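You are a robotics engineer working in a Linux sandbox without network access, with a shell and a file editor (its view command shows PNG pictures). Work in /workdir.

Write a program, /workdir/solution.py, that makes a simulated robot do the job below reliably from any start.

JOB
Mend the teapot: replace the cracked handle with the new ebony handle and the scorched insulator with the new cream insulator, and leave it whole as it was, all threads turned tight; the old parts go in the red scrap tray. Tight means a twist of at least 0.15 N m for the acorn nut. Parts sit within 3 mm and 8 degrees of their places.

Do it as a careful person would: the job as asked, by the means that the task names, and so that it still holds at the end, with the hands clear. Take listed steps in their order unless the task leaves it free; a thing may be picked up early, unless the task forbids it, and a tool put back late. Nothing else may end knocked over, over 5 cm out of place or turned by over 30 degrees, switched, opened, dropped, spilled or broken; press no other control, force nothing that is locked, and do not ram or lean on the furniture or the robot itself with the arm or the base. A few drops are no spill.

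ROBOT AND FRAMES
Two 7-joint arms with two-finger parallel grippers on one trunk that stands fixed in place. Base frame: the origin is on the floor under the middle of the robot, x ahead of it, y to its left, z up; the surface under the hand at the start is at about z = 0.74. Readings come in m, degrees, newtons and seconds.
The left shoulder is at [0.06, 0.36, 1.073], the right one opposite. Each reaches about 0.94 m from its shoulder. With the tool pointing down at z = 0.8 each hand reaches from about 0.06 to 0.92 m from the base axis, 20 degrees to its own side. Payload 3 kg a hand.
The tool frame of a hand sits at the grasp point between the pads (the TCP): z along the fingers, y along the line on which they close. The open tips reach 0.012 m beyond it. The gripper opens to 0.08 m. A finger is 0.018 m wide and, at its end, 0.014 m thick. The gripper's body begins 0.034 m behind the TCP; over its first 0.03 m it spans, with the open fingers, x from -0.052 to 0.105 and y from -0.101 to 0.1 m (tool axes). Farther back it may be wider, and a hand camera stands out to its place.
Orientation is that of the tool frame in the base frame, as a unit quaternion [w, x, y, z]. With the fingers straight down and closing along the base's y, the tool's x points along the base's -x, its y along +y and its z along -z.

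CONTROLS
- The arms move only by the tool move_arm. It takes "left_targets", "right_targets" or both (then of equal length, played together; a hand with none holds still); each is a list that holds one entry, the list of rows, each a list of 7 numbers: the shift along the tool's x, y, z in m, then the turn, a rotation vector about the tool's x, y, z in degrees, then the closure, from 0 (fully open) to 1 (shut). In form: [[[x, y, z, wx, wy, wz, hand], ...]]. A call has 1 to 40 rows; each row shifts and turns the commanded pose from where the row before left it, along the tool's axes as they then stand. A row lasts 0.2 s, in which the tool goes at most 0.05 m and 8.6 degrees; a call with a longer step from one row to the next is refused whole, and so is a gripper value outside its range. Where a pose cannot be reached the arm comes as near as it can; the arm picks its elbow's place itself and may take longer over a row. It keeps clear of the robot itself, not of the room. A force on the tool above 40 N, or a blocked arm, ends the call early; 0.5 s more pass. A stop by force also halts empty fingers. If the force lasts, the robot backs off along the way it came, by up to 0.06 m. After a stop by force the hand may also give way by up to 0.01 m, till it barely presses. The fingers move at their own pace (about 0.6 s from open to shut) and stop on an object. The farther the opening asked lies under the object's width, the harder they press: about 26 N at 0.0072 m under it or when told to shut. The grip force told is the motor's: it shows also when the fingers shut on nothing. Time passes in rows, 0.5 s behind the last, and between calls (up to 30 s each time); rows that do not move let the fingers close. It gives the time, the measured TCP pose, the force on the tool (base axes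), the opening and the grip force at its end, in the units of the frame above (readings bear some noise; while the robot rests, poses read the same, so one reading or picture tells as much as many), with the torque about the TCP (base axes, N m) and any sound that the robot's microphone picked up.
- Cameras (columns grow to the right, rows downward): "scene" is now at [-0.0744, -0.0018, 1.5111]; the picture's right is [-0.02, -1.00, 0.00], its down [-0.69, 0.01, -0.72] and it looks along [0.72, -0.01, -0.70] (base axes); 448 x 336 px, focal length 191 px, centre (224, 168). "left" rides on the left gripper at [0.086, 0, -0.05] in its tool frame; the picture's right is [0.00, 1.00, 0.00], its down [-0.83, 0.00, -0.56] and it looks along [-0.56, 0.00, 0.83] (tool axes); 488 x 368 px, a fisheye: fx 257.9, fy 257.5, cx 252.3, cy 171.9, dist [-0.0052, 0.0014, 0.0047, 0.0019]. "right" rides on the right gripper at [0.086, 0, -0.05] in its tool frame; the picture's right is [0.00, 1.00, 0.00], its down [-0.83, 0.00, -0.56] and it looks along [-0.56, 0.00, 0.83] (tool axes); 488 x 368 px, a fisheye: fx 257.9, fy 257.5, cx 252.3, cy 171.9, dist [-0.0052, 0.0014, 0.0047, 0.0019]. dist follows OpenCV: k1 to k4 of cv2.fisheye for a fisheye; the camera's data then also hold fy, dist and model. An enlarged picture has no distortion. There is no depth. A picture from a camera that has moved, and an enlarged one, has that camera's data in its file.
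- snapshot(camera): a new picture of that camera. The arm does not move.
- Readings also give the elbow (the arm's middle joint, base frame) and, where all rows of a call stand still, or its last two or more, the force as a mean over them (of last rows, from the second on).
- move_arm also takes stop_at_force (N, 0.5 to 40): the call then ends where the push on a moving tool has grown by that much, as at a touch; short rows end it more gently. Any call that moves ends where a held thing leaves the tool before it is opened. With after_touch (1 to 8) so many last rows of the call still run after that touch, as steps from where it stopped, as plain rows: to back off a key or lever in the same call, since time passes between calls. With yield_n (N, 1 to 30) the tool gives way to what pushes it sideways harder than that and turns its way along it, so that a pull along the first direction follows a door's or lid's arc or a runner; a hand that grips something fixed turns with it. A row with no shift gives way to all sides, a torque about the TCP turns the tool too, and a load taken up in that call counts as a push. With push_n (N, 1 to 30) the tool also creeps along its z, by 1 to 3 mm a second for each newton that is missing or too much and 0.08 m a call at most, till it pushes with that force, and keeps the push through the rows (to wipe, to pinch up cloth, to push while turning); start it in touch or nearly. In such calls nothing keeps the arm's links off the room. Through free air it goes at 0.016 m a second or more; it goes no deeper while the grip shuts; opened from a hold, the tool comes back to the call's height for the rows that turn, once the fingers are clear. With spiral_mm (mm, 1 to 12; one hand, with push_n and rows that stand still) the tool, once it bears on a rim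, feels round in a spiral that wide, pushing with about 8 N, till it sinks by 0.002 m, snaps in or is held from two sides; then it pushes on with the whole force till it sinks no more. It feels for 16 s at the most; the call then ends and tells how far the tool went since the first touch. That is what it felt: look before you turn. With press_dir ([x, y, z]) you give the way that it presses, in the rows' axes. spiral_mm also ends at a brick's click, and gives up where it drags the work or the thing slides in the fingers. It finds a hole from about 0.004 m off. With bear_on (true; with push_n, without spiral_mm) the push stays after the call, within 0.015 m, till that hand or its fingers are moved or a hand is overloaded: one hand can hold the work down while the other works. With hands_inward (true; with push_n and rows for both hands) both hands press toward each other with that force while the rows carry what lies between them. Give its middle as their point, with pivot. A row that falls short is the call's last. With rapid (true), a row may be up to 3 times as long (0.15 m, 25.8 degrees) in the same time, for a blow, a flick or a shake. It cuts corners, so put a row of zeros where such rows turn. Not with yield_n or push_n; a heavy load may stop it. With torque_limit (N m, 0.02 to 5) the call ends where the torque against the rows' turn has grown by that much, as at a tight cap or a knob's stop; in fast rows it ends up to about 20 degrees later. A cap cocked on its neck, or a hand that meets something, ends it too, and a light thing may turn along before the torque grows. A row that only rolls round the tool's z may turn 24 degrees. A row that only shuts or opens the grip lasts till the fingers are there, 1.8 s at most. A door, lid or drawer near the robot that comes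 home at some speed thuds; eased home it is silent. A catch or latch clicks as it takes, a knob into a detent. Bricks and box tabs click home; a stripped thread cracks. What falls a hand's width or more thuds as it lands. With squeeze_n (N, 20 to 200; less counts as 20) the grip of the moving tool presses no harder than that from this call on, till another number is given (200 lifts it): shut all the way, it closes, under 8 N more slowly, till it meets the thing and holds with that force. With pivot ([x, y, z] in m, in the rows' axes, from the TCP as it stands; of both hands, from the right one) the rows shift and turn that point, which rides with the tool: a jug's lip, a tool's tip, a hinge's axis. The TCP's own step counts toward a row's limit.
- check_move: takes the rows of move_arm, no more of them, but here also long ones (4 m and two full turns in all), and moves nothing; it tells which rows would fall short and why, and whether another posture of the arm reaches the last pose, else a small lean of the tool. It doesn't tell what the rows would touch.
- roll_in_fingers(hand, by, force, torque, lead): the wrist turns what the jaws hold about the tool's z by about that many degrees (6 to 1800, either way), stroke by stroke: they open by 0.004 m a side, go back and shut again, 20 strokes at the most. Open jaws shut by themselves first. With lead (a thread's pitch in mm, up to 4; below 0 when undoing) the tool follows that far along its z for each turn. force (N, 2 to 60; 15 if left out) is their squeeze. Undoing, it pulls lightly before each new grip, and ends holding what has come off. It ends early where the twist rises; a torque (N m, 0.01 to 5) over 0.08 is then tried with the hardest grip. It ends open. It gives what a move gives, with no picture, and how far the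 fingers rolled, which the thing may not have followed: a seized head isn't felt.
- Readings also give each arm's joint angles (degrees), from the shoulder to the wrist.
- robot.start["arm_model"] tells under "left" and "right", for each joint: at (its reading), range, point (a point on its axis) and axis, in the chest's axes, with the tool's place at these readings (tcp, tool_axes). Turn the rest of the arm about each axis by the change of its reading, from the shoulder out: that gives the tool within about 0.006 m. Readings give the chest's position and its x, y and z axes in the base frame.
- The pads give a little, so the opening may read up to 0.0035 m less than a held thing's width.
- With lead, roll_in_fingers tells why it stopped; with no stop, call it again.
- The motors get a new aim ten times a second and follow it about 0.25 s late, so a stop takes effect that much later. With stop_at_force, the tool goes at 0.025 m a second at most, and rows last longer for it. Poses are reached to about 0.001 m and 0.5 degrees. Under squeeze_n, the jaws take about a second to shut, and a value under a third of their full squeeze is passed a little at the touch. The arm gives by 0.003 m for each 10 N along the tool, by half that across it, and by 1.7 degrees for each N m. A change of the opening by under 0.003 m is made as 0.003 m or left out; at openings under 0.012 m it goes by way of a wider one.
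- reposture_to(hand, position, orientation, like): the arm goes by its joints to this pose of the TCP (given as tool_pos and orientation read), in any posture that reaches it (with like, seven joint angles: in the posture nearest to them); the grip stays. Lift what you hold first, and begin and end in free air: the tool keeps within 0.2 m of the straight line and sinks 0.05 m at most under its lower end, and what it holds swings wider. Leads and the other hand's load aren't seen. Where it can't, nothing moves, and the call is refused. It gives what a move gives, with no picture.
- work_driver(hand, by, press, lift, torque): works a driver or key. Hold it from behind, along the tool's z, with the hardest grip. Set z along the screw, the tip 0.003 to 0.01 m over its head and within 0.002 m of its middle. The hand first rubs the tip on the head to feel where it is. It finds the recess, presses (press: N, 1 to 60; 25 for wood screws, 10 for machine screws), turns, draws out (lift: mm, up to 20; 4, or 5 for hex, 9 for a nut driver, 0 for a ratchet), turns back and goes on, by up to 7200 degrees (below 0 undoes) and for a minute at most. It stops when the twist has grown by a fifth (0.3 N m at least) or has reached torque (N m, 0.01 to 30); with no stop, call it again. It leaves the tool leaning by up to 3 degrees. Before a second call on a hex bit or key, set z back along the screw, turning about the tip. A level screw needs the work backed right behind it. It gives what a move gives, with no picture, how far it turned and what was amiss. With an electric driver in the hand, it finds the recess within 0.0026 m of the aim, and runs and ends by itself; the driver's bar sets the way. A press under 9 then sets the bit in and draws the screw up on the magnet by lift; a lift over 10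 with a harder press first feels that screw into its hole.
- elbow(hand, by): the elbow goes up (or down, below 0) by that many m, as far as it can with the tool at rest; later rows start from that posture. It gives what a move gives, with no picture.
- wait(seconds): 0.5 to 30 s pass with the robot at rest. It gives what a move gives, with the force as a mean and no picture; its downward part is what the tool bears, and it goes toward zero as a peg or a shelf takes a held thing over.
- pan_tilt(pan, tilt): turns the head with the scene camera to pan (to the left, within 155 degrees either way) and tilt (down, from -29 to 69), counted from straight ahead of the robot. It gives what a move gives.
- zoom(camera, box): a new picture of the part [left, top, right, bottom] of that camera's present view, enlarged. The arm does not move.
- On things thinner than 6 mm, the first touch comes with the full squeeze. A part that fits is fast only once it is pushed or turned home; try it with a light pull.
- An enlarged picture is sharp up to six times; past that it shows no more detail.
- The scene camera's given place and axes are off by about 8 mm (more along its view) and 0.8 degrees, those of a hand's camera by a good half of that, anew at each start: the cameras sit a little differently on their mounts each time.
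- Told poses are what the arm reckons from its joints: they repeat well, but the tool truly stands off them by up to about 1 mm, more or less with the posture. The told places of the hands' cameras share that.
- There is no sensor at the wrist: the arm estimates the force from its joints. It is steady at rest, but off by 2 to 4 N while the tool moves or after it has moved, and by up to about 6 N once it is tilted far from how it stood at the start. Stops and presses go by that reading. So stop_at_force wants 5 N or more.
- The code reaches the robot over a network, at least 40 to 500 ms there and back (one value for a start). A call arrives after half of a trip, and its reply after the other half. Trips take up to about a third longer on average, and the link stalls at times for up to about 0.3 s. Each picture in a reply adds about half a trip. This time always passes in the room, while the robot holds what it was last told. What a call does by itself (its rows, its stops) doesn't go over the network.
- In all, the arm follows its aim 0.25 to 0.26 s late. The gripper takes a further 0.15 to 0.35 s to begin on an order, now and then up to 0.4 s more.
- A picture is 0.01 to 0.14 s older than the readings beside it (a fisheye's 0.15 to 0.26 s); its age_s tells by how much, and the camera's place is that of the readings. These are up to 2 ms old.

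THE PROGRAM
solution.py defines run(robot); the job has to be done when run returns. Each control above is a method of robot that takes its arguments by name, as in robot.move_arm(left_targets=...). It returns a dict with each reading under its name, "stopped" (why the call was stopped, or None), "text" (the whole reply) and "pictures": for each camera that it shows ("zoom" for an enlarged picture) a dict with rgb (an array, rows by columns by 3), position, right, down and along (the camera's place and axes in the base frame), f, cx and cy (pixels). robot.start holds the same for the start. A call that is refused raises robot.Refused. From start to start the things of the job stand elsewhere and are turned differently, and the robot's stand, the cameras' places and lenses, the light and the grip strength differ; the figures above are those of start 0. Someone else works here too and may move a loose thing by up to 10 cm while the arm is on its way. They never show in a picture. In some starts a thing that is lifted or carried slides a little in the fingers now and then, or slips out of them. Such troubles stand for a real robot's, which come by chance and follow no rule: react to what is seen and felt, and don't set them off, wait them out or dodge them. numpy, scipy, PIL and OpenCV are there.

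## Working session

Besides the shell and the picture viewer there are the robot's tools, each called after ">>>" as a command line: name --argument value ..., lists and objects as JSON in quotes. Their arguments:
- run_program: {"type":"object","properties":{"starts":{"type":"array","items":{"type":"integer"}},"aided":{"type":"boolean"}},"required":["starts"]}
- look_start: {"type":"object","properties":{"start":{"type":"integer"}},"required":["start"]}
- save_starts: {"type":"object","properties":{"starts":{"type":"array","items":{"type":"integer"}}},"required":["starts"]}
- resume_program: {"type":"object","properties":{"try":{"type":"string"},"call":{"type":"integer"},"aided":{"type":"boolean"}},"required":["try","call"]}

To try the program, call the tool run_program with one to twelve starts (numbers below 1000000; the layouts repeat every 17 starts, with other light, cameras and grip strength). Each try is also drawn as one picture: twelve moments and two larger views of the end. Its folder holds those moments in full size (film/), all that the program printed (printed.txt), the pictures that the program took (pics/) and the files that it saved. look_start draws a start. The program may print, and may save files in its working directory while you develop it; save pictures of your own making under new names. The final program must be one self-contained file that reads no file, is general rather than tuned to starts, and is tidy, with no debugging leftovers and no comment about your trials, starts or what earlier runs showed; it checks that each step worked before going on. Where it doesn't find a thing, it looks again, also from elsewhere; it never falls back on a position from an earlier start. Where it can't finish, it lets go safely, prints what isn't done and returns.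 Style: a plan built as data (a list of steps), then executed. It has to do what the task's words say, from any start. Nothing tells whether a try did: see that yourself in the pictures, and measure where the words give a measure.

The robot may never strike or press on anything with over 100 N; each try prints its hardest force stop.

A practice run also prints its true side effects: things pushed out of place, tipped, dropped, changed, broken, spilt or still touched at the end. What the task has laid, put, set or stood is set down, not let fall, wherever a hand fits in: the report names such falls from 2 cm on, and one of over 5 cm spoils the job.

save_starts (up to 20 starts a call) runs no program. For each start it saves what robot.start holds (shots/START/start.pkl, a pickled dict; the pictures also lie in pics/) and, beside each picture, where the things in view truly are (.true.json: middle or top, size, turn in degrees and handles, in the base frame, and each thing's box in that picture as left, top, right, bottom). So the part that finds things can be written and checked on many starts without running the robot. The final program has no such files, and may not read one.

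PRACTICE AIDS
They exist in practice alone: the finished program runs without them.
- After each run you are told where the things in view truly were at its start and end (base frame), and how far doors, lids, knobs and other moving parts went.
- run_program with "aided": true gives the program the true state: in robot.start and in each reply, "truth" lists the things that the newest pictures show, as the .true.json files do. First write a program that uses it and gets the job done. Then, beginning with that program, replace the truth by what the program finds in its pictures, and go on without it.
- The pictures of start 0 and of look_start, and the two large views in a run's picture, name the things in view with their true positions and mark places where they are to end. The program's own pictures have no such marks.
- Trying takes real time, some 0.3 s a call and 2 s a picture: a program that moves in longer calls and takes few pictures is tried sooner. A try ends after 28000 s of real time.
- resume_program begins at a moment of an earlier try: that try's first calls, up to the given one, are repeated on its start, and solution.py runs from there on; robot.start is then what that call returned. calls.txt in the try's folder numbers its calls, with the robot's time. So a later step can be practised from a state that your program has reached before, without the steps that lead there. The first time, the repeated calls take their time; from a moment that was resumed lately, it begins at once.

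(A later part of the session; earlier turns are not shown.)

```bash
        if handle and flat(place.p - self.pot.pose.p) > 0.02:
            raise Trouble("the teapot has not come along")


EOF
cat > src/48_job.py <<'EOF'
# ---------------------------------------------------------------- the steps

THREAD_TURNS = 6.0
FREE_TURNS = 6.38
TIGHT = 0.15


class Job(Handling):
    def spin(self, arm, nut, turns):
        """Turns the nut in the fingers, stroke by stroke, until it is undone by `turns`; on a tight nut they slip."""
        while abs(turns - nut.turns) > 0.01:
            way = np.sign(turns - nut.turns)
            axis = self.pot.pose(nut.seat.p) + (NUT.grip_height + max(nut.turns, 0) * PITCH) * UP
            stroke = min(abs(turns - nut.turns) * 360, 2 * WRIST_PLAY)
            arm.open(0.034)
            arm.roll(arm.angles(arm.pose)[0] - arm.easy_yaw(axis) + way * stroke / 2)
            if np.linalg.norm(arm.pose.p - axis) > 0.0008:
                arm.go(Pose(axis, arm.pose.R))
            arm.shut(NUT.width)
            before = arm.angles(arm.pose)[0]
            arm.roll(-way * stroke, PITCH)
            nut.turns += (arm.angles(arm.pose)[0] - before) / 360

    @contextmanager
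    def steadied(self, arm, nut):
        """Meanwhile this arm holds the end of the handle that is away from the nut."""
        end = self.pot.pose([-np.sign(nut.seat.p[0]) * 0.064, 0, HANDLE_SEAT + 0.006])
        tool = Pose.tool(end, bearing(self.pot.pose.p - end), 60)
        near, far = tool @ Pose(-0.06 * UP), tool @ Pose(-0.16 * UP)
        arm.closure = 0.4
        arm.go(far, near)
        if arm.go(tool, pace=0.005, stop_at_force=12):
            raise Trouble("the fingers met something on their way to the handle's end")
        arm.shut(0.022)
        yield
        arm.open(0.045)
        arm.go(near, far, arm.rest)

    @staticmethod
    def resistance(arm):
        """Turns on in small steps; gives the twist if the nut stands so firm that its flutes force the pads apart."""
        arm.open(0.034)
        arm.roll(-70)
        arm.roll(4)
        arm.shut(NUT.width)
        readings = [(arm.opening, arm.twist)]
        for _ in range(12):
            arm.roll(4.5)
            readings.append((arm.opening, arm.twist))
        openings, twists = np.array(readings).T
        forced = (openings - np.minimum.accumulate(openings)).max() > 0.00045
        return np.sort(twists)[-3:].mean() - twists[0] if forced else 0.0

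    def survey(self):
        views = self.overview()
        for name in ("teapot", "scrap tray", "ebony handle", "new insulator"):
            self.spot(self.things[name], views, BENCH_GRID)

    def calibrate(self, side):
        """Learns how the hand's camera sits, by turning the hand over the teapot."""
        arm = self.arms[side]
        views, shape = [self.find(self.pot, [arm])], self.kind_of(self.pot).shape
        for swing in (45, -45, -135):
            over = arm.within_reach(self.pot.pose.p, BENCH + 0.215)
            arm.go(Pose.tool(over, arm.outward(over) + swing * arm.sign), still=2)
            views.append(arm.look(self.pot.pose(0.13 * UP), 0.1))
        seeds = [settle([view], shape, self.pot.pose, [0.016, 0.016, 0.012, 0, 0, 0.06])[0] for view in views]
        pose, share = refine(views, shape, self.pot.pose, [0.01, 0.01, 0, 0.002, 0.002, 0.1],
                             [0.004, 0.004, 0.008, 0.007, 0.007, 0.007], seeds)
        if share < 0.55:
            arm.mount = Mount()
            raise Trouble("the views of the teapot do not agree")
        self.pot.pose = Pose.upright(at_height(pose(0.15 * UP), BENCH), pose.yaw)
        arm.mount.doubt, self.portraits = 0.001, views
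        self.map_bench(views)

    def examine(self):
        """Settles which way the spout points, which insulator is scorched and which nut is on which side."""
        def spout(pose):
            return sum(Outline(view, self.kind_of(self.pot).shape, pose, 3).nearest_edges()[1].mean() for view in self.portraits)

        def scorch(seat):
            points = (self.pot.pose @ seat)(turned([(10, 1), (10, 4)]) / 1000)[None]
            return sum(sample(view.red, view.pixels(points)).clip(0.3, 0.6).sum() for view in self.portraits)

        things = self.things
        self.home = self.pot.pose = max((self.pot.pose, self.pot.pose @ Pose.upright(ORIGIN, 180)), key=spout)
        for names, merit in ((("sound insulator", "scorched insulator"), scorch),
                             (("right nut", "left nut"), lambda seat: self.pot.pose(seat.p)[1])):
            for name, seat in zip(names, sorted((things[name].seat for name in names), key=merit)):
                things[name].seat = seat
        things["ebony handle"].seat, things["new insulator"].seat = things["cracked handle"].seat, things["scorched insulator"].seat

    def locate(self, name):
        self.find(self.things[name])

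    def bring_pot(self, *wanted):
        self.move_pot(self.work_place([self.things[name] for name in wanted]))

    def return_pot(self):
        """Stands the teapot where it stood, unless something has come in the way."""
        if self.elbow_room(self.pot)(np.linspace(self.pot.pose.p, self.home.p, 25)).min() > 0.072:
            self.move_pot(self.home)

    def take_off_nut(self, side):
        arm, nut = self.arms[side], self.things[f"{side} nut"]
        if not nut.fitted:
            self.make_ready(nut, [arm])
            return
        self.bring_pot("ebony handle", "new insulator")
        self.grasp_on_pot(arm, nut)
        if nut.turns < 0.7:
            with self.steadied(arm.other, nut):
                self.spin(arm, nut, 0.8)
        self.spin(arm, nut, max(nut.turns, FREE_TURNS - 0.2))
        self.spin(arm, nut, max(nut.turns, FREE_TURNS))
        for _ in range(10):
            if self.comes_free(arm, nut):
                self.lift_off(arm, nut)
                self.lay_aside(arm)
                return
            self.spin(arm, nut, nut.turns + 0.07)
        raise Trouble(f"the {nut.name} does not come off")

    def scrap(self, name, along, across):
        """Lays an old part in the tray, so far along and across from its middle."""
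        thing, arm = self.things[name], self.nearest(self.tray.pose.p)
        self.find(self.tray, [arm])
        if thing.fitted:
            self.grasp_on_pot(arm, thing)
            if not self.comes_free(arm, thing):
                raise Trouble(f"the {name} does not come off")
            self.lift_off(arm, thing)
        self.pick(thing, [arm])
        tray = Pose.upright(self.tray.pose.p, 90 + wrap(self.tray.pose.yaw - 90, 180))
        point = tray([along, across, 0])
        yaw = arm.angles(self.facing(arm, point, tray.yaw + (0 if thing.kind.period else 90), Pose.tool(ORIGIN, 0)))[0]
        tool = self.landing(arm, point, yaw)
        self.carry(arm, tool.at_least(OVER_BENCH + 0.02))
        if settle([arm.look(tray.p, 0.12)], TRAY.shape, tray, [0.005, 0.005, 0.001, 0, 0, 0.04])[1] < 0.4:
            raise Trouble("the tray is no longer where it was seen")
        self.set_down(arm, tool)
        thing.fallen = True
        self.find(thing)
        if not self.in_tray(thing.pose.p):
            raise Trouble(f"the {name} is not in the tray")

    def fit(self, name):
        thing = self.things[name]
        if not thing.fitted:
            arm = self.pick(thing, self.arms.values())
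            self.put_on(arm, thing.seat)
            arm.open(thing.kind.width + 0.014)
            arm.go(arm.pose.raised(0.045), pace=SLOW)
        self.check_seated(thing)

    def check_seated(self, thing):
        gap = self.gap_under(min(self.arms.values(), key=lambda arm: flat(arm.pose.p - self.pot.pose.p)), thing)
        if gap is None:
            thing.fitted, thing.fallen, thing.pose = False, True, Pose(at_height(self.pot.pose(thing.seat.p), BENCH))
            raise Trouble(f"the {thing.name} is not on the teapot")
        if gap > 0.0025:
            raise Trouble(f"the {thing.name} stands {gap * 1000:.0f} mm over its seat")

    def put_on_nut(self, side):
        arm, nut = self.arms[side], self.things[f"{side} nut"]
        self.bring_pot()
        if nut.fitted:
            self.grasp_on_pot(arm, nut)
        else:
            nut.turns = THREAD_TURNS
            self.put_on(self.pick(nut, [arm]), nut.perch)
            room = arm.angles(arm.pose)[0] - arm.easy_yaw(arm.pose.p) + WRIST_PLAY
            arm.roll(room, PITCH)
            nut.turns -= room / 360
        self.spin(arm, nut, min(nut.turns, 0.7))
        with self.steadied(arm.other, nut):
            for _ in range(4):
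                self.spin(arm, nut, min(-0.9, nut.turns - 0.5))
                twist = self.resistance(arm)
                if twist >= TIGHT:
                    break
            nut.turns = 0
            arm.open(0.04)
        arm.go(arm.pose.raised(0.03), pace=SLOW)
        self.check_seated(nut)
        if twist < TIGHT:
            raise Trouble(f"the {nut.name} does not come tight")
        print(f"The {nut.name} holds against {twist:.2f} N m.")

    def finish(self):
        for arm in self.arms.values():
            arm.park()

    def back_off(self):
        """Frees the hands from the work, lays down what they carry and sees whether a lost part is on its seat."""
        for arm in sorted(self.arms.values(), key=lambda each: -each.angles(each.pose)[1]):
            if not arm.load and arm.closure == 1.0:
                arm.open(0.04)
            if arm.angles(arm.pose)[1] > 45:
                arm.go(arm.pose @ Pose(-0.14 * UP), arm.rest)
            elif arm.pose.p[2] < OVER_POT:
                arm.go(arm.pose.at_least(OVER_POT), pace=SLOW)
        for arm in self.arms.values():
            if arm.load:
                self.lay_aside(arm)
        for part in self.standing():
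            if part.fallen and flat(part.pose.p - self.pot.pose(part.seat.p)) < 0.03:
                if self.gap_under(self.nearest(part.pose.p), part) is not None:
                    part.fitted, part.fallen = True, False


EOF
cat > src/50_plan.py <<'EOF'
# ---------------------------------------------------------------- the plan

PLAN = [
    ("look over the bench", Job.survey),
    ("gauge the left camera", Job.calibrate, "left"),
    ("gauge the right camera", Job.calibrate, "right"),
    ("examine the teapot", Job.examine),
    ("find the scrap tray", Job.locate, "scrap tray"),
    ("find the new insulator", Job.locate, "new insulator"),
    ("find the ebony handle", Job.locate, "ebony handle"),
    ("stand the teapot where both hands can work", Job.bring_pot, "ebony handle", "new insulator"),
    ("take off the left nut", Job.take_off_nut, "left"),
    ("take off the right nut", Job.take_off_nut, "right"),
    ("lay the cracked handle in the tray", Job.scrap, "cracked handle", 0.0, -0.015),
    ("lay the scorched insulator in the tray", Job.scrap, "scorched insulator", -0.03, 0.026),
    ("fit the new insulator", Job.fit, "new insulator"),
    ("fit the ebony handle", Job.fit, "ebony handle"),
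    ("turn the left nut on tight", Job.put_on_nut, "left"),
    ("turn the right nut on tight", Job.put_on_nut, "right"),
    ("stand the teapot back in its place", Job.return_pot),
    ("clear the hands", Job.finish),
]
ATTEMPTS = 7


def attempt(job, title, action, *arguments):
    """Does one step, backing off and beginning it again when it goes wrong."""
    for tried in range(ATTEMPTS):
        try:
            if tried:
                job.back_off()
            action(job, *arguments)
            return True
        except (Trouble, job.robot.Refused) as trouble:
            print(f"{title}: {trouble}")
    return False


def run(robot):
    job = Job(robot)
    for index, step in enumerate(PLAN):
        if not attempt(job, *step):
            for retreat in (job.back_off, job.finish):
                with suppress(Trouble, robot.Refused):
                    retreat()
            print("Not done: " + "; ".join(title for title, *_ in PLAN[index:]))
            return
    print("The teapot is mended.")
EOF
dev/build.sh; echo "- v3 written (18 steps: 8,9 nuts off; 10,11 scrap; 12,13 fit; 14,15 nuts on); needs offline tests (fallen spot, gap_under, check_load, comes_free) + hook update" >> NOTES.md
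```

```text
(no output)
```

```bash
cd /workdir && ls -la . src dev runs | head -120 && wc -l src/*.py
```

```text
.:
total 112
drwxr-xr-x  8 agent agent  4096 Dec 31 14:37 .
drwxr-xr-x 22 root  root   4096 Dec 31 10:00 ..
drwxr-xr-x  2 agent agent  4096 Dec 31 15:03 dev
drwxr-xr-x  2 agent agent  4096 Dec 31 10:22 pics
drwxr-xr-x 62 agent agent  4096 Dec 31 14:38 runs
drwxr-xr-x 19 agent agent  4096 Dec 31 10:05 shots
-rw-r--r--  1 agent agent 66544 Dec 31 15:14 solution.py
drwxr-xr-x  2 agent agent  4096 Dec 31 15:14 src
drwxr-xr-x  3 agent agent  4096 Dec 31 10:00 start0
-rw-r--r--  1 agent agent   550 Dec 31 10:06 tab.py

dev:
total 160
drwxr-xr-x 2 agent agent  4096 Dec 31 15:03 .
drwxr-xr-x 8 agent agent  4096 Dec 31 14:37 ..
-rwxr-xr-x 1 agent agent   192 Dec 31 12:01 build.sh
-rw-r--r-- 1 agent agent  3522 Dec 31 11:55 collect.py
-rw-r--r-- 1 agent agent  2880 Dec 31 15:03 data.py
-rw-r--r-- 1 agent agent   609 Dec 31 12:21 ed.py
-rw-r--r-- 1 agent agent  5671 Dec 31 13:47 hook.py
-rw-r--r-- 1 agent agent  3685 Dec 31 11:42 kin.py
-rwxr-xr-x 1 agent agent   187 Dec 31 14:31 lg.sh
-rw-r--r-- 1 agent agent  4742 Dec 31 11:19 lib0.py
-rw-r--r-- 1 agent agent   962 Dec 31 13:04 logp.py
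-rwxr-xr-x 1 agent agent   575 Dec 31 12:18 mk.py
-rw-r--r-- 1 agent agent   823 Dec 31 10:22 mont.py
-rw-r--r-- 1 agent agent   838 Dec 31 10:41 side.py
-rw-r--r-- 1 agent agent 66544 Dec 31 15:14 sol.py
-rw-r--r-- 1 agent agent  2013 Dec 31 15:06 t1.py
-rw-r--r-- 1 agent agent   239 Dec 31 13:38 t2.py
-rw-r--r-- 1 agent agent   968 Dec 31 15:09 t3.py
-rw-r--r-- 1 agent agent  1098 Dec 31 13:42 t_prof.py
-rw-r--r-- 1 agent agent  1629 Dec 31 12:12 t_spot.py
-rw-r--r-- 1 agent agent   439 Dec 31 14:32 tw.py
-rw-r--r-- 1 agent agent  2819 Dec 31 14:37 x_drop.py

runs:
total 248
drwxr-xr-x 62 agent agent 4096 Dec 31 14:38 .
drwxr-xr-x  8 agent agent 4096 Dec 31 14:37 ..
drwxr-xr-x  3 agent agent 4096 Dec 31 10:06 002_start1
drwxr-xr-x  4 agent agent 4096 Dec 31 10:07 003_start0
drwxr-xr-x  4 agent agent 4096 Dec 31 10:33 004_start0
drwxr-xr-x  4 agent agent 4096 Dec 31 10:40 005_start0
drwxr-xr-x  4 agent agent 4096 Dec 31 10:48 006_start0
drwxr-xr-x  4 agent agent 4096 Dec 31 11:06 007_start0
drwxr-xr-x  4 agent agent 4096 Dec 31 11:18 008_start0
drwxr-xr-x  4 agent agent 4096 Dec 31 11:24 009_start0
drwxr-xr-x  4 agent agent 4096 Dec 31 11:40 010_start0
drwxr-xr-x  4 agent agent 4096 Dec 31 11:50 011_start0
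drwxr-xr-x  4 agent agent 4096 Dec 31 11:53 012_start1
drwxr-xr-x  4 agent agent 4096 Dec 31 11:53 012_start10
drwxr-xr-x  4 agent agent 4096 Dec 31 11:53 012_start12
drwxr-xr-x  4 agent agent 4096 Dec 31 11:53 012_start13
drwxr-xr-x  4 agent agent 4096 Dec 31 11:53 012_start15
drwxr-xr-x  4 agent agent 4096 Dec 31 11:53 012_start16
drwxr-xr-x  4 agent agent 4096 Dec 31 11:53 012_start2
drwxr-xr-x  4 agent agent 4096 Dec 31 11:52 012_start3
drwxr-xr-x  4 agent agent 4096 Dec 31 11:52 012_start4
drwxr-xr-x  4 agent agent 4096 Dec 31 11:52 012_start6
drwxr-xr-x  4 agent agent 4096 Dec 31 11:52 012_start8
drwxr-xr-x  4 agent agent 4096 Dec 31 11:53 012_start9
drwxr-xr-x  4 agent agent 4096 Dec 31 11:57 013_start1
drwxr-xr-x  4 agent agent 4096 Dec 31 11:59 014_start10
drwxr-xr-x  4 agent agent 4096 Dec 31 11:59 014_start12
drwxr-xr-x  4 agent agent 4096 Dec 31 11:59 014_start13
drwxr-xr-x  4 agent agent 4096 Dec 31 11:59 014_start15
drwxr-xr-x  4 agent agent 4096 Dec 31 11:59 014_start16
drwxr-xr-x  4 agent agent 4096 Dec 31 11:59 014_start2
drwxr-xr-x  4 agent agent 4096 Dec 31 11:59 014_start3
drwxr-xr-x  4 agent agent 4096 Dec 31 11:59 014_start4
drwxr-xr-x  4 agent agent 4096 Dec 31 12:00 014_start6
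drwxr-xr-x  4 agent agent 4096 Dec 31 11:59 014_start8
drwxr-xr-x  4 agent agent 4096 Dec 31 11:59 014_start9
drwxr-xr-x  4 agent agent 4096 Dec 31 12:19 015_start0
drwxr-xr-x  4 agent agent 4096 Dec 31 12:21 016_start0
drwxr-xr-x  4 agent agent 4096 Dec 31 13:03 017_start0
drwxr-xr-x  4 agent agent 4096 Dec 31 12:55 017_start13
drwxr-xr-x  4 agent agent 4096 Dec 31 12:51 017_start7
drwxr-xr-x  4 agent agent 4096 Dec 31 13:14 018_start0
drwxr-xr-x  4 agent agent 4096 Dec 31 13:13 018_start11
drwxr-xr-x  4 agent agent 4096 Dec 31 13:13 018_start14
drwxr-xr-x  4 agent agent 4096 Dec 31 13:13 018_start4
drwxr-xr-x  4 agent agent 4096 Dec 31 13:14 018_start7
drwxr-xr-x  4 agent agent 4096 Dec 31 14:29 019_start1
drwxr-xr-x  4 agent agent 4096 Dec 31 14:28 019_start10
drwxr-xr-x  4 agent agent 4096 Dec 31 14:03 019_start12
drwxr-xr-x  4 agent agent 4096 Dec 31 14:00 019_start15
drwxr-xr-x  4 agent agent 4096 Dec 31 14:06 019_start16
drwxr-xr-x  4 agent agent 4096 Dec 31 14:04 019_start2
drwxr-xr-x  4 agent agent 4096 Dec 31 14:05 019_start3
drwxr-xr-x  4 agent agent 4096 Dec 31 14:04 019_start4
drwxr-xr-x  4 agent agent 4096 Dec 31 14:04 019_start5
drwxr-xr-x  4 agent agent 4096 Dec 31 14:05 019_start6
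drwxr-xr-x  4 agent agent 4096 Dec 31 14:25 019_start8
drwxr-xr-x  4 agent agent 4096 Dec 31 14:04 019_start9
drwxr-xr-x  4 agent agent 4096 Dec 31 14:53 020_start0
drwxr-xr-x  4 agent agent 4096 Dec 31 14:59 020_start10
drwxr-xr-x  4 agent agent 4096 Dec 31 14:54 020_start7
drwxr-xr-x  4 agent agent 4096 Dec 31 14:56 020_start8

src:
total 88
drwxr-xr-x 2 agent agent  4096 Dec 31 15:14 .
drwxr-xr-x 8 agent agent  4096 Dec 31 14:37 ..
-rw-r--r-- 1 agent agent  2346 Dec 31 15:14 00_head.py
-rw-r--r-- 1 agent agent  6303 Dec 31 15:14 10_shapes.py
-rw-r--r-- 1 agent agent 14398 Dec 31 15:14 20_vision.py
-rw-r--r-- 1 agent agent  6927 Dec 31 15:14 30_arm.py
-rw-r--r-- 1 agent agent 14570 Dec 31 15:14 40_bench.py
-rw-r--r-- 1 agent agent 10198 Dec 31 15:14 45_handling.py
-rw-r--r-- 1 agent agent  9815 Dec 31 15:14 48_job.py
-rw-r--r-- 1 agent agent  1987 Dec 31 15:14 50_plan.py
   86 src/00_head.py
  131 src/10_shapes.py
  269 src/20_vision.py
  136 src/30_arm.py
  266 src/40_bench.py
  196 src/45_handling.py
  212 src/48_job.py
   48 src/50_plan.py
 1344 total
```

```bash
cd /workdir && cat src/00_head.py src/10_shapes.py
```

```text
"""Mend the teapot: take off nuts, cracked handle and scorched insulator, fit the new parts, tighten."""
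from contextlib import contextmanager, suppress
from copy import copy
from dataclasses import dataclass, field

import cv2
import numpy as np
from scipy.spatial import ConvexHull
from scipy.spatial.transform import Rotation

ORIGIN, UP = np.zeros(3), np.array([0.0, 0.0, 1.0])
BENCH = 0.74


class Trouble(Exception):
    """A step did not work; it may be tried again."""


def heading(degrees):
    return np.array([np.cos(np.radians(degrees)), np.sin(np.radians(degrees)), 0.0])


def bearing(vector):
    return float(np.degrees(np.arctan2(vector[1], vector[0])))


def wrap(degrees, period=360.0):
    return (degrees + period / 2) % period - period / 2


def flat(vector):
    """Length of a vector seen from above."""
    return float(np.hypot(vector[0], vector[1]))


def unit(vectors, floor=1e-9):
    """The vectors made one long; those shorter than `floor` stay short."""
    return vectors / np.hypot(np.linalg.norm(vectors, axis=-1, keepdims=True), floor)


def at_height(point, z):
    return np.array([point[0], point[1], z])


def turn(rotvec):
    return cv2.Rodrigues(np.asarray(rotvec, float))[0]


@dataclass
class Pose:
    p: np.ndarray
    R: np.ndarray = field(default_factory=lambda: np.eye(3))

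    @staticmethod
    def upright(p, yaw=0.0):
        return Pose(np.array(p, float), turn(np.radians(yaw) * UP))

    @staticmethod
    def tool(p, yaw, lean=0.0):
        """Fingers down, the camera looking toward `yaw`, the fingers leaning that way by `lean`."""
        return Pose(np.array(p, float), turn(np.radians(yaw) * UP) @ turn([0, np.radians(180 - lean), 0]))

    def __call__(self, points):
        return np.asarray(points, float) @ self.R.T + self.p

    def __matmul__(self, other):
        return Pose(self(other.p), self.R @ other.R)

    def inverse(self):
        return Pose(-self.p @ self.R, self.R.T)

    def nudged(self, step):
        """Shifted by step[:3] and turned by step[3:], along its own axes."""
        return self @ Pose(step[:3], turn(step[3:]))

    def raised(self, height):
        return Pose(self.p + height * UP, self.R)

    def at_least(self, z):
        return self.raised(max(0.0, z - self.p[2]))

    @property
    def yaw(self):
        return bearing(self.R[:, 0])


# ---------------------------------------------------------------- what the things look like

class Piece:
    """A convex part of a thing; `tone` tells whether it is darker (-1) or lighter (1) than what is behind it."""

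    def __init__(self, millimetres, tone=0, trust=1.0):
        hull = ConvexHull(np.asarray(millimetres, float) / 1000)
        self.points = hull.points[hull.vertices]
        self.faces = np.unique(hull.equations.round(6), axis=0)
        self.tone, self.trust = tone, trust

    def moved(self, pose):
        twin = copy(self)
        normals = self.faces[:, :3] @ pose.R.T
        twin.points, twin.faces = pose(self.points), np.c_[normals, self.faces[:, 3] - normals @ pose.p]
        return twin

    def hides(self, points, eye, margin):
        """Which of the points cannot be seen from `eye`, the piece being thicker by `margin`."""
        middle = self.points.mean(0)
        rays = (points - eye) / np.linalg.norm(points - eye, axis=1)[:, None]
        size = np.linalg.norm(self.points - middle, axis=1).max()
        near = np.linalg.norm(np.cross(rays, middle - eye), axis=1) < size + 0.002
        here = points[near] @ self.faces[:, :3].T + self.faces[:, 3] - margin
        there = self.faces[:, :3] @ eye + self.faces[:, 3] - margin
        crossing = here / (here - there + 1e-12)
        enter = np.where(there < here, crossing, 0).max(1, initial=0)
        near[near] = enter < np.where(there >= here, crossing, 1).min(1, initial=1)
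        return near


def turned(profile, sides=48):
    """Points of a body of revolution from (radius, height) pairs."""
    return np.array([radius * heading(360 * k / sides) + z * UP for radius, z in profile for k in range(sides)])


def rounded(corners, radius, sides=16):
    """Points of balls set at the corners."""
    ball = turned([radius * heading(a)[:2] for a in np.linspace(-90, 90, sides // 2 + 1)], sides)
    return (np.array(corners, float)[:, None] + ball).reshape(-1, 3)


def block(xs, ys, zs):
    return np.array([(x, y, z) for x in xs for y in ys for z in zs], float)


def pipe(knots, trust):
    """A bent rod through (x, z, radius) knots."""
    balls = [rounded([(x, 0, z)], radius) for x, z, radius in knots]
    return [Piece(np.vstack(pair), trust=trust) for pair in zip(balls, balls[1:])]


def border(x, y, z, count=5):
    steps = np.linspace(-1, 1, count)
    return np.vstack([block(x * steps, (-y, y), [z]), block((-x, x), y * steps, [z])])


def placed(shape, pose):
    return [piece.moved(pose) for piece in shape]


def columns(points):
    """The points, given in millimetres, and those below them down to the bench."""
    return np.vstack([points * [1, 1, share] for share in np.linspace(0.1, 1, 10)]) / 1000


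@dataclass
class Kind:
    """Sizes are counted from the middle of the underside; a probe is a colour and level points that show it.

    It looks the same again after a turn of `period` degrees (0: it is round), and may fall over by `tilts`.
    """
    shape: list
    probes: list
    period: float
    width: float = 0.022
    grip_height: float = 0.0145
    tilts: tuple = ()

    def lying(self, tilt):
        """Its pose when it has rolled over by `tilt` on the spot where it stood."""
        points, roll = self.shape[0].points, turn([np.radians(tilt), 0, 0])
        return Pose(-at_height(roll[:, 2] * points[:, 2].max() / 2, (points @ roll[2]).min()), roll)


def handle_kind(colour):
    bar = Piece(rounded(block((-63, 63), (-7.8, 7.8), (3.2, 12.8)), 3), -1)
    holes = [Piece(turned([(3.4, 15.9), (3.4, 16)], 24) + [x, 0, 0], -1) for x in (-44, 44)]
    return Kind([bar, *holes], [(colour, border(56, 4, 12)), ("ground", border(82, 26, 8))], 180, tilts=(90,))


def ring_kind(colour):
    shape = [Piece(turned([(9.6, 0), (10.4, 0.7), (10.4, 10.3), (9.6, 11)])), Piece(turned([(3.4, 10.9), (3.4, 11)], 24), -1)]
    return Kind(shape, [(colour, turned([(6.5, 11)], 12)), ("ground", turned([(21, 5)], 16))], 0, 0.020, 0.014, (90,))


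STUD, STUD_TOP = 0.044, 0.164
RING_SEAT, HANDLE_SEAT, NUT_SEAT = 0.128, 0.139, 0.155
TRAY_FLOOR = 0.004

NUT = Kind([Piece(turned([(8.5, 0), (11.75, 4), (12.2, 9), (12.1, 14), (10.7, 17.5), (7.2, 20.7), (1, 22)]), trust=0.5)],
           [("silver", turned([(2, 18), (6, 18)], 8)), ("ground", turned([(25, 11)], 16))], 0, 0.024)
NUT_FOOT = [Piece(turned([(8.7, 0), (8.7, 0.1)])), Piece(turned([(3, -0.1), (3, 0)], 24))]
ON_SHOULDER, ON_DOME = 48, 139
TRAY = Kind([Piece(np.vstack([turned([(6, 0), (10, 24)], 16) + c for c in block((-85, 85), (-50, 50), [0])]))],
            [("red", border(82, 46, 14)), ("not red", border(106, 74, 14))], 180)
POST = (pipe([(51, 68, 4.3), (55.5, 82, 4.3), (52, 97, 4.2), (44.5, 113, 4)], 0.3)
        + [Piece(turned([(4.5, 118), (8, 123), (9, 128)]) + [44, 0, 0], trust=0.5),
           Piece(turned([(2.9, 128), (2.9, 163.3), (2.3, 164)], 24) + [44, 0, 0])])
BELLY = [(51, 0), (63, 12), (68.3, 34), (68.3, 36), (65, 52), (59, 63), (46, 74), (34, 80)]
POT = Kind([Piece(turned(BELLY, 64), trust=0.4), Piece(turned([(3.5, 93), (7.4, 98), (7.4, 101), (5, 105.5), (1, 107)]), -1),
            *pipe([(87, 46, 7), (101, 70, 5.3), (111, 77, 4.8)], 0.3), *POST, *placed(POST, Pose.upright(ORIGIN, 180))],
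           [("silver", turned([(25, 62), (45, 62)], 12)), ("bench", turned([(84, 40)], 24)),
            ("silver", block((98, 104, 110), [0], [72]))], 360)
FINGER = [Piece(block((-10, 10), (-1, 15), (-12, 13))),
          Piece(np.vstack([block((-11, 11), (7, 18), [-8]), block((-12, 12), (13, 40), [-40])]))]

POT_BULK = columns(np.vstack([turned([(68, 45), (55, 68), (34, 85)], 24), block(np.linspace(-66, 66, 9), (-12, 12), [178]),
                              block((80, 95, 110, 120), (-6, 6), [82])]))
TRAY_BULK = np.vstack([border(95, 60, z, 25) for z in (12, 24)]) / 1000
HAND_BOXES = np.array([[(-10, -38, -34), (10, 38, 12)], [(-22, -103, -110), (22, 103, -34)],
                       [(-52, -50, -110), (0, 50, -44)], [(0, -18, -110), (116, 18, -42)],
                       [(-55, -103, -280), (85, 103, -110)]]) / 1000


def clearance(tool, points):
    """How far the fingers, body, camera and wrist of a hand stay from the points."""
    seen = tool.inverse()(points)[:, None]
    return np.maximum(HAND_BOXES[:, 0] - seen, seen - HAND_BOXES[:, 1]).max(2).min()
```

```bash
cd /workdir && cat src/20_vision.py
```

```text
# ---------------------------------------------------------------- pictures

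def camera_pose(picture):
    axes = np.array([picture["right"], picture["down"], picture["along"]], float).T
    return Pose(np.array(picture["position"], float), Rotation.from_matrix(axes).as_matrix())


def sample(image, pixels):
    pixels = np.clip(pixels, -1e4, 1e4).astype(np.float32)
    return cv2.remap(image, pixels[..., 0], pixels[..., 1], cv2.INTER_LINEAR, borderMode=cv2.BORDER_REPLICATE)


def ramp(value, none, full):
    return np.clip((value - none) / (full - none), 0, 1)


COLOURS = {
    "bench": lambda light, red: ramp(red, 0.14, 0.08),
    "silver": lambda light, red: ramp(red, 0.05, 0.11) * ramp(red, 0.45, 0.35) * ramp(light, -0.8, -0.4),
    "cream": lambda light, red: ramp(red, -0.04, 0.0) * ramp(red, 0.36, 0.28) * ramp(light, 0.15, 0.35),
    "dark": lambda light, red: ramp(red, 0.06, 0.12) * ramp(red, 0.6, 0.5) * ramp(light, 0.25, -0.1),
    "black": lambda light, red: ramp(red, 0.06, 0.12) * ramp(red, 0.28, 0.24) * ramp(light, 0.35, 0.05),
    "brown": lambda light, red: ramp(red, 0.22, 0.26) * ramp(red, 0.5, 0.4) * ramp(light, 0.45, 0.2),
    "burnt": lambda light, red: ramp(red, 0.34, 0.42) * ramp(red, 0.7, 0.6),
    "red": lambda light, red: ramp(red, 0.5, 0.7),
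    "ground": lambda light, red: ramp(red, 0.14, 0.08) + ramp(red, 0.58, 0.68),
    "not red": lambda light, red: ramp(red, 0.7, 0.5),
}


@dataclass
class Mount:
    """Where a camera truly sits, seen from where it is said to sit."""
    error: Pose = field(default_factory=lambda: Pose(ORIGIN))
    doubt: float = 0.012


class View:
    """An undistorted picture as brightness and redness, both counted from those of the green bench."""

    def __init__(self, picture, mount, told=None, blockers=()):
        self.told, self.mount, self.blockers = told or camera_pose(picture), mount, list(blockers)
        self.f, self.centre = picture["f"], np.array([picture["cx"], picture["cy"]]) - 0.5
        rgb = cv2.GaussianBlur(np.asarray(picture["rgb"], np.float32), (0, 0), 0.8) + 8
        self.size = np.array(rgb.shape[1::-1])
        light, red = np.log(rgb.mean(2)), np.log(rgb[..., 0] / rgb[..., 1])
        bench = red < np.percentile(red[::4, ::4], 15) + 0.05
        self.light, self.red = light - np.median(light[bench]), red - np.median(red[bench])
        self.shades = np.dstack([2 * np.exp(self.light / 2), 2 * np.minimum(self.red, 0.6)]).astype(np.float32)

    @property
    def camera(self):
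        return self.told @ self.mount.error

    def pixels(self, points):
        seen = self.camera.inverse()(points)
        return seen[..., :2] / np.maximum(seen[..., 2:], 1e-3) * self.f + self.centre

    def holds(self, pixels, margin=0):
        return ((pixels >= margin) & (pixels <= self.size - 1 - margin)).all(-1)

    def showing(self, colour, points, without=()):
        """How well, from 0 to 1, each point shows that colour; 0 where one of the pieces `without` is in the way."""
        image = COLOURS[colour](self.light, self.red).astype(np.float32)
        for piece in [*self.blockers, *without]:
            if self.camera.inverse()(piece.points)[:, 2].min() > 0.01:
                cv2.fillConvexPoly(image, cv2.convexHull(self.pixels(piece.points).round().astype(np.int32)), 0)
        pixels = self.pixels(points)
        return sample(image, pixels) * self.holds(pixels)

    def shows(self, kind, pose):
        """Whether the colour of such a thing is seen at that pose."""
        colour, points = kind.probes[0]
        return self.showing(colour, pose(points / 1000)[None]).mean() > 0.4


class Outline:
    """The visible outline of a shape in a view, and how strong the picture's edges are across it."""

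    def __init__(self, view, shape, pose, reach):
        traced = [self.trace(view, piece, pose) for piece in shape]
        owner = np.concatenate([np.full(len(points), k) for k, (points, _) in enumerate(traced)])
        points, normals = (np.concatenate(column) for column in zip(*traced))
        eye = view.camera.p
        seen = view.holds(view.pixels(pose(points)), 3)
        for k, piece in enumerate(shape):
            seen &= (piece.trust > 0) & (owner == k) | (owner != k) & ~piece.hides(points, pose.inverse()(eye), -0.0002)
        for piece in view.blockers:
            seen &= ~piece.hides(pose(points), eye, 0.0005)
        self.view, self.points, self.normals, self.owner = view, points[seen], normals[seen], owner[seen]
        self.trust = np.array([piece.trust for piece in shape])[self.owner]
        self.pixels, self.reach = view.pixels(pose(self.points)), int(reach)
        if len(self.points) < 8:
            raise Trouble("the thing is out of sight")
        across = self.pixels[:, None] + np.arange(-self.reach - 1, self.reach + 2)[:, None] * self.normals[:, None]
        along = self.normals[:, None, ::-1] * [1, -1]
        profile = sum(sample(view.shades, across + k * along) for k in (-1, 0, 1)) / 3
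        step = profile[:, 2:] - profile[:, :-2]
        tone = np.array([piece.tone for piece in shape])[self.owner]
        step[..., 0] *= np.where(step[..., 0] * tone[:, None] > 0, 0.2, 1)
        self.strength = np.linalg.norm(step, axis=2)

    @staticmethod
    def trace(view, piece, pose):
        pixels = view.pixels(pose(piece.points))
        ring = cv2.convexHull(pixels.astype(np.float32), returnPoints=False).ravel()
        ring = np.append(ring, ring[0])
        sides = np.diff(pixels[ring], axis=0)
        lengths = np.linalg.norm(sides, axis=1) + 1e-9
        run = np.append(0, np.cumsum(lengths))
        stops = np.linspace(0, run[-1], int(np.clip(run[-1] / 3, 12, 300)), endpoint=False)
        points = np.array([np.interp(stops, run, column) for column in piece.points[ring].T]).T
        return points, (sides[:, ::-1] * [1, -1] / lengths[:, None])[np.searchsorted(run, stops, "right") - 1]

    def slopes(self, pose):
        """How far the outline moves outward, in pixels, as the thing and the camera are nudged."""
        relative = self.view.camera.inverse() @ pose
        seen = relative(self.points)
        pull = np.c_[self.normals, -(self.normals * seen[:, :2]).sum(1) / seen[:, 2]] * self.view.f / seen[:, 2:]
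        own = pull @ relative.R
        return np.hstack([own, np.cross(self.points, own), -pull, np.cross(pull, seen)])

    def ridges(self):
        """The edges across the outline, each with a clearness from 0 to 1."""
        crest = self.strength >= cv2.dilate(self.strength, np.ones((1, 5), np.uint8))
        crest[:, [0, -1]] = False
        return crest * self.strength ** 2 / (self.strength ** 2 + 0.15 ** 2)

    def nearest_edges(self):
        """For each point, how far outward its edge lies, and how clear that is."""
        ridges, rows = self.ridges(), np.arange(len(self.points))
        best = np.clip((ridges * np.hanning(2 * self.reach + 1)).argmax(1), 1, 2 * self.reach - 1)
        before, top, after = (self.strength[rows, best + k] for k in (-1, 0, 1))
        between = np.clip((after - before) / np.maximum(4 * top - 2 * before - 2 * after, 1e-6), -0.5, 0.5)
        return best - self.reach + between, ridges[rows, best]


def snap(views, shape, pose, spread):
    """The pose, among many within `spread` of the given one, whose outline lies on the most edges."""
    spread = np.array(spread, float)
    draws = np.random.default_rng(0).uniform(-1, 1, (1500, 6)) * (np.arange(1500) > 0)[:, None]
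    for _ in range(3):
        scores = 0
        for view in views:
            reach = np.abs(Outline(view, shape, pose, 1).slopes(pose)[:, :6] * spread).sum(1)
            outline = Outline(view, shape, pose, min(reach.max(), 80) + 3)
            width, ridges = max(1.0, reach.mean() / 10), outline.ridges()
            spans = np.arange(-int(2 * width), int(2 * width) + 1)
            near = np.max([np.roll(ridges, k, 1) * np.exp(-0.5 * (k / width) ** 2) for k in spans], axis=0)
            shifts = np.rint(outline.slopes(pose)[:, :6] @ (draws * spread).T).astype(int) + outline.reach
            scores = scores + np.take_along_axis(near, np.clip(shifts, 0, 2 * outline.reach), 1).sum(0)
        pose, spread = pose.nudged(draws[scores.argmax()] * spread), spread / 3
        if width == 1.0:
            break
    return pose


def refine(views, shape, pose, spread, mount_spread=np.zeros(6), seeds=None):
    """Fits the outline to the edges of all views; gives the pose and the share of the outline that is borne out."""
    spread, total, mount = np.r_[spread, mount_spread], np.zeros(12), views[0].mount
    for reach in (6, 4, 3):
        outlines = [Outline(view, shape, seed, reach) for view, seed in zip(views, seeds or [pose] * len(views))]
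        offsets, clear = (np.concatenate(column) for column in zip(*(o.nearest_edges() for o in outlines)))
        trust = np.concatenate([o.trust for o in outlines])
        for slack in (50, 5, 2, 1) if seeds else (reach / 2, 1, 1):
            moved = [((o.view.pixels(pose(o.points)) - o.pixels) * o.normals).sum(1) for o in outlines]
            misses = offsets - np.concatenate(moved)
            weights = trust ** 2 * clear / (1 + (misses / slack) ** 2)
            slopes = np.vstack([o.slopes(pose) for o in outlines]) * spread
            step = np.linalg.solve(slopes.T * weights @ slopes + 9 * np.eye(12), slopes.T * weights @ misses - 9 * total)
            total += step
            pose, mount.error = pose.nudged((step * spread)[:6]), mount.error.nudged((step * spread)[6:])
        seeds = None
    return pose, float(np.average((clear > 0.3) & (np.abs(misses) < 1.5), weights=trust))


def settle(views, shape, pose, spread):
    """Finds a thing that is within `spread` of the given pose."""
    return refine(views, shape, snap(views, shape, pose, spread), spread)


CELL = 0.0025


def patch(middle, half_x, half_y):
    """A grid of points on the bench; x grows with the column and y with the row."""
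    xs, ys = np.meshgrid(np.arange(-half_x, half_x, CELL), np.arange(-half_y, half_y, CELL))
    return np.dstack([xs, ys, 0 * xs]) + at_height(middle, BENCH)


def guesses(views, kind, grid, without):
    """Upright poses on the grid that show the colours of the probes, with how well they do, the best first."""
    charts = [np.max([view.showing(colour, grid + points[0, 2] / 1000 * UP, without) for view in views], axis=0)
              for colour, points in kind.probes]
    half = int(max(np.linalg.norm(points[:, :2], axis=1).max() for _, points in kind.probes) / 1000 / CELL) + 1
    peaks = []
    for yaw in np.arange(0, max(kind.period, 1), 6):
        score = 1.0
        for chart, (_, points) in zip(charts, kind.probes):
            cells = np.rint(Pose.upright((0, 0, 0), yaw)(points) / 1000 / CELL).astype(int) + half
            stencil = np.zeros((2 * half + 1, 2 * half + 1), np.float32)
            np.add.at(stencil, (cells[:, 1], cells[:, 0]), 1 / len(cells))
            score = score * cv2.filter2D(chart, -1, stencil, borderType=cv2.BORDER_CONSTANT)
        score = np.maximum(cv2.GaussianBlur(score, (0, 0), 0.4 + half / 40), 0) ** (2 / len(charts))
        for _ in range(3):
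            _, top, _, cell = cv2.minMaxLoc(score)
            peaks.append((top, Pose.upright(grid[cell[::-1]], yaw)))
            cv2.circle(score, cell, half, 0, -1)
    kept = []
    for top, pose in sorted(peaks, key=lambda peak: -peak[0]):
        if top > 0.4 and all(flat(pose.p - other.p) > 0.015 or abs(wrap(pose.yaw - other.yaw)) > 15 for _, other in kept):
            kept.append((top, pose))
    return kept[:6]


def best_lie(views, kind, guess, tilts):
    """Pose, share and tilt of the way of lying near the guess whose outline fits best."""
    fits = []
    for tilt in (0, *tilts):
        shape, any_way = placed(kind.shape, kind.lying(tilt)), tilt and not kind.period
        spread = [0.007, 0.007, views[0].mount.doubt, 0, 0, 0.2 if any_way else 0.1 * bool(kind.period)]
        for yaw in range(0, 180, 20) if any_way else [0]:
            fits.append((*settle(views, shape, guess @ Pose.upright(ORIGIN, yaw), spread), tilt))
    return max(fits, key=lambda fit: fit[1])


def spot(views, kind, grid, without=(), fallen=False):
    """Where on the grid a thing of that kind is, going by colours and outline; None if it is not seen."""
    best, merit = None, 0.25 if fallen else 0.42
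    for score, guess in guesses(views, kind, grid, without):
        view = min(views, key=lambda v: np.abs(v.pixels(guess.p) / v.size - 0.5).max())
        with suppress(Trouble):
            pose, share, _ = best_lie([view], kind, guess, kind.tilts if fallen else ())
            if share > (0.4 if fallen else 0.55) and score * share > merit:
                best, merit = pose, score * share
    return best


BALL = unit(np.random.default_rng(0).normal(size=(9000, 3)))


def fluting(view, poses):
    """For each of some poses of a nut on one spot, how well (-1 to 1) the streaks on it run along its flutes."""
    middle = np.mean([pose(0.01 * UP) for pose in poses], axis=0)
    sight, light = view.camera.p - middle, view.shades[..., 0]
    normals = BALL[BALL @ unit(unit(sight) + UP) > 0.7]
    points = middle + NUT.width / 2 * normals
    pixels, fine = view.pixels(points), light - cv2.GaussianBlur(light, (0, 0), 0.001 * view.f / np.linalg.norm(sight))
    slopes = unit(sample(np.dstack(np.gradient(fine)[::-1]), pixels[None])[0], 0.02)

    def change(ways):
        return np.sum((slopes * unit(view.pixels(points + 1e-4 * ways) - pixels)).sum(1) ** 2)

    rounds = [np.cross(pose.R[:, 2], normals) for pose in poses]
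    across, along = np.array([(change(ways), change(np.cross(normals, ways))) for ways in rounds]).T
    return (across - along) / (across + along)


def nut_lie(views, guess):
    """Pose and tilt of a nut. It mirrors the bench, so its foot and its flutes tell more than its outline."""
    foot, poses = placed(NUT_FOOT, NUT.lying(ON_DOME)), [Pose.upright(guess.p, yaw) for yaw in range(0, 360, 5)]
    fits = [settle(views, foot, pose, [0.003, 0.003, 0.002, 0, 0, 0.26]) for pose in poses[::6]]
    pose, share = max(fits, key=lambda fit: fit[1])
    streaks = np.mean([fluting(view, [each @ NUT.lying(ON_SHOULDER) for each in poses]) for view in views], axis=0)
    if streaks.max() > 0.3:
        return poses[streaks.argmax()], ON_SHOULDER
    return (pose, ON_DOME) if share > 0.45 else (guess, 0)
```

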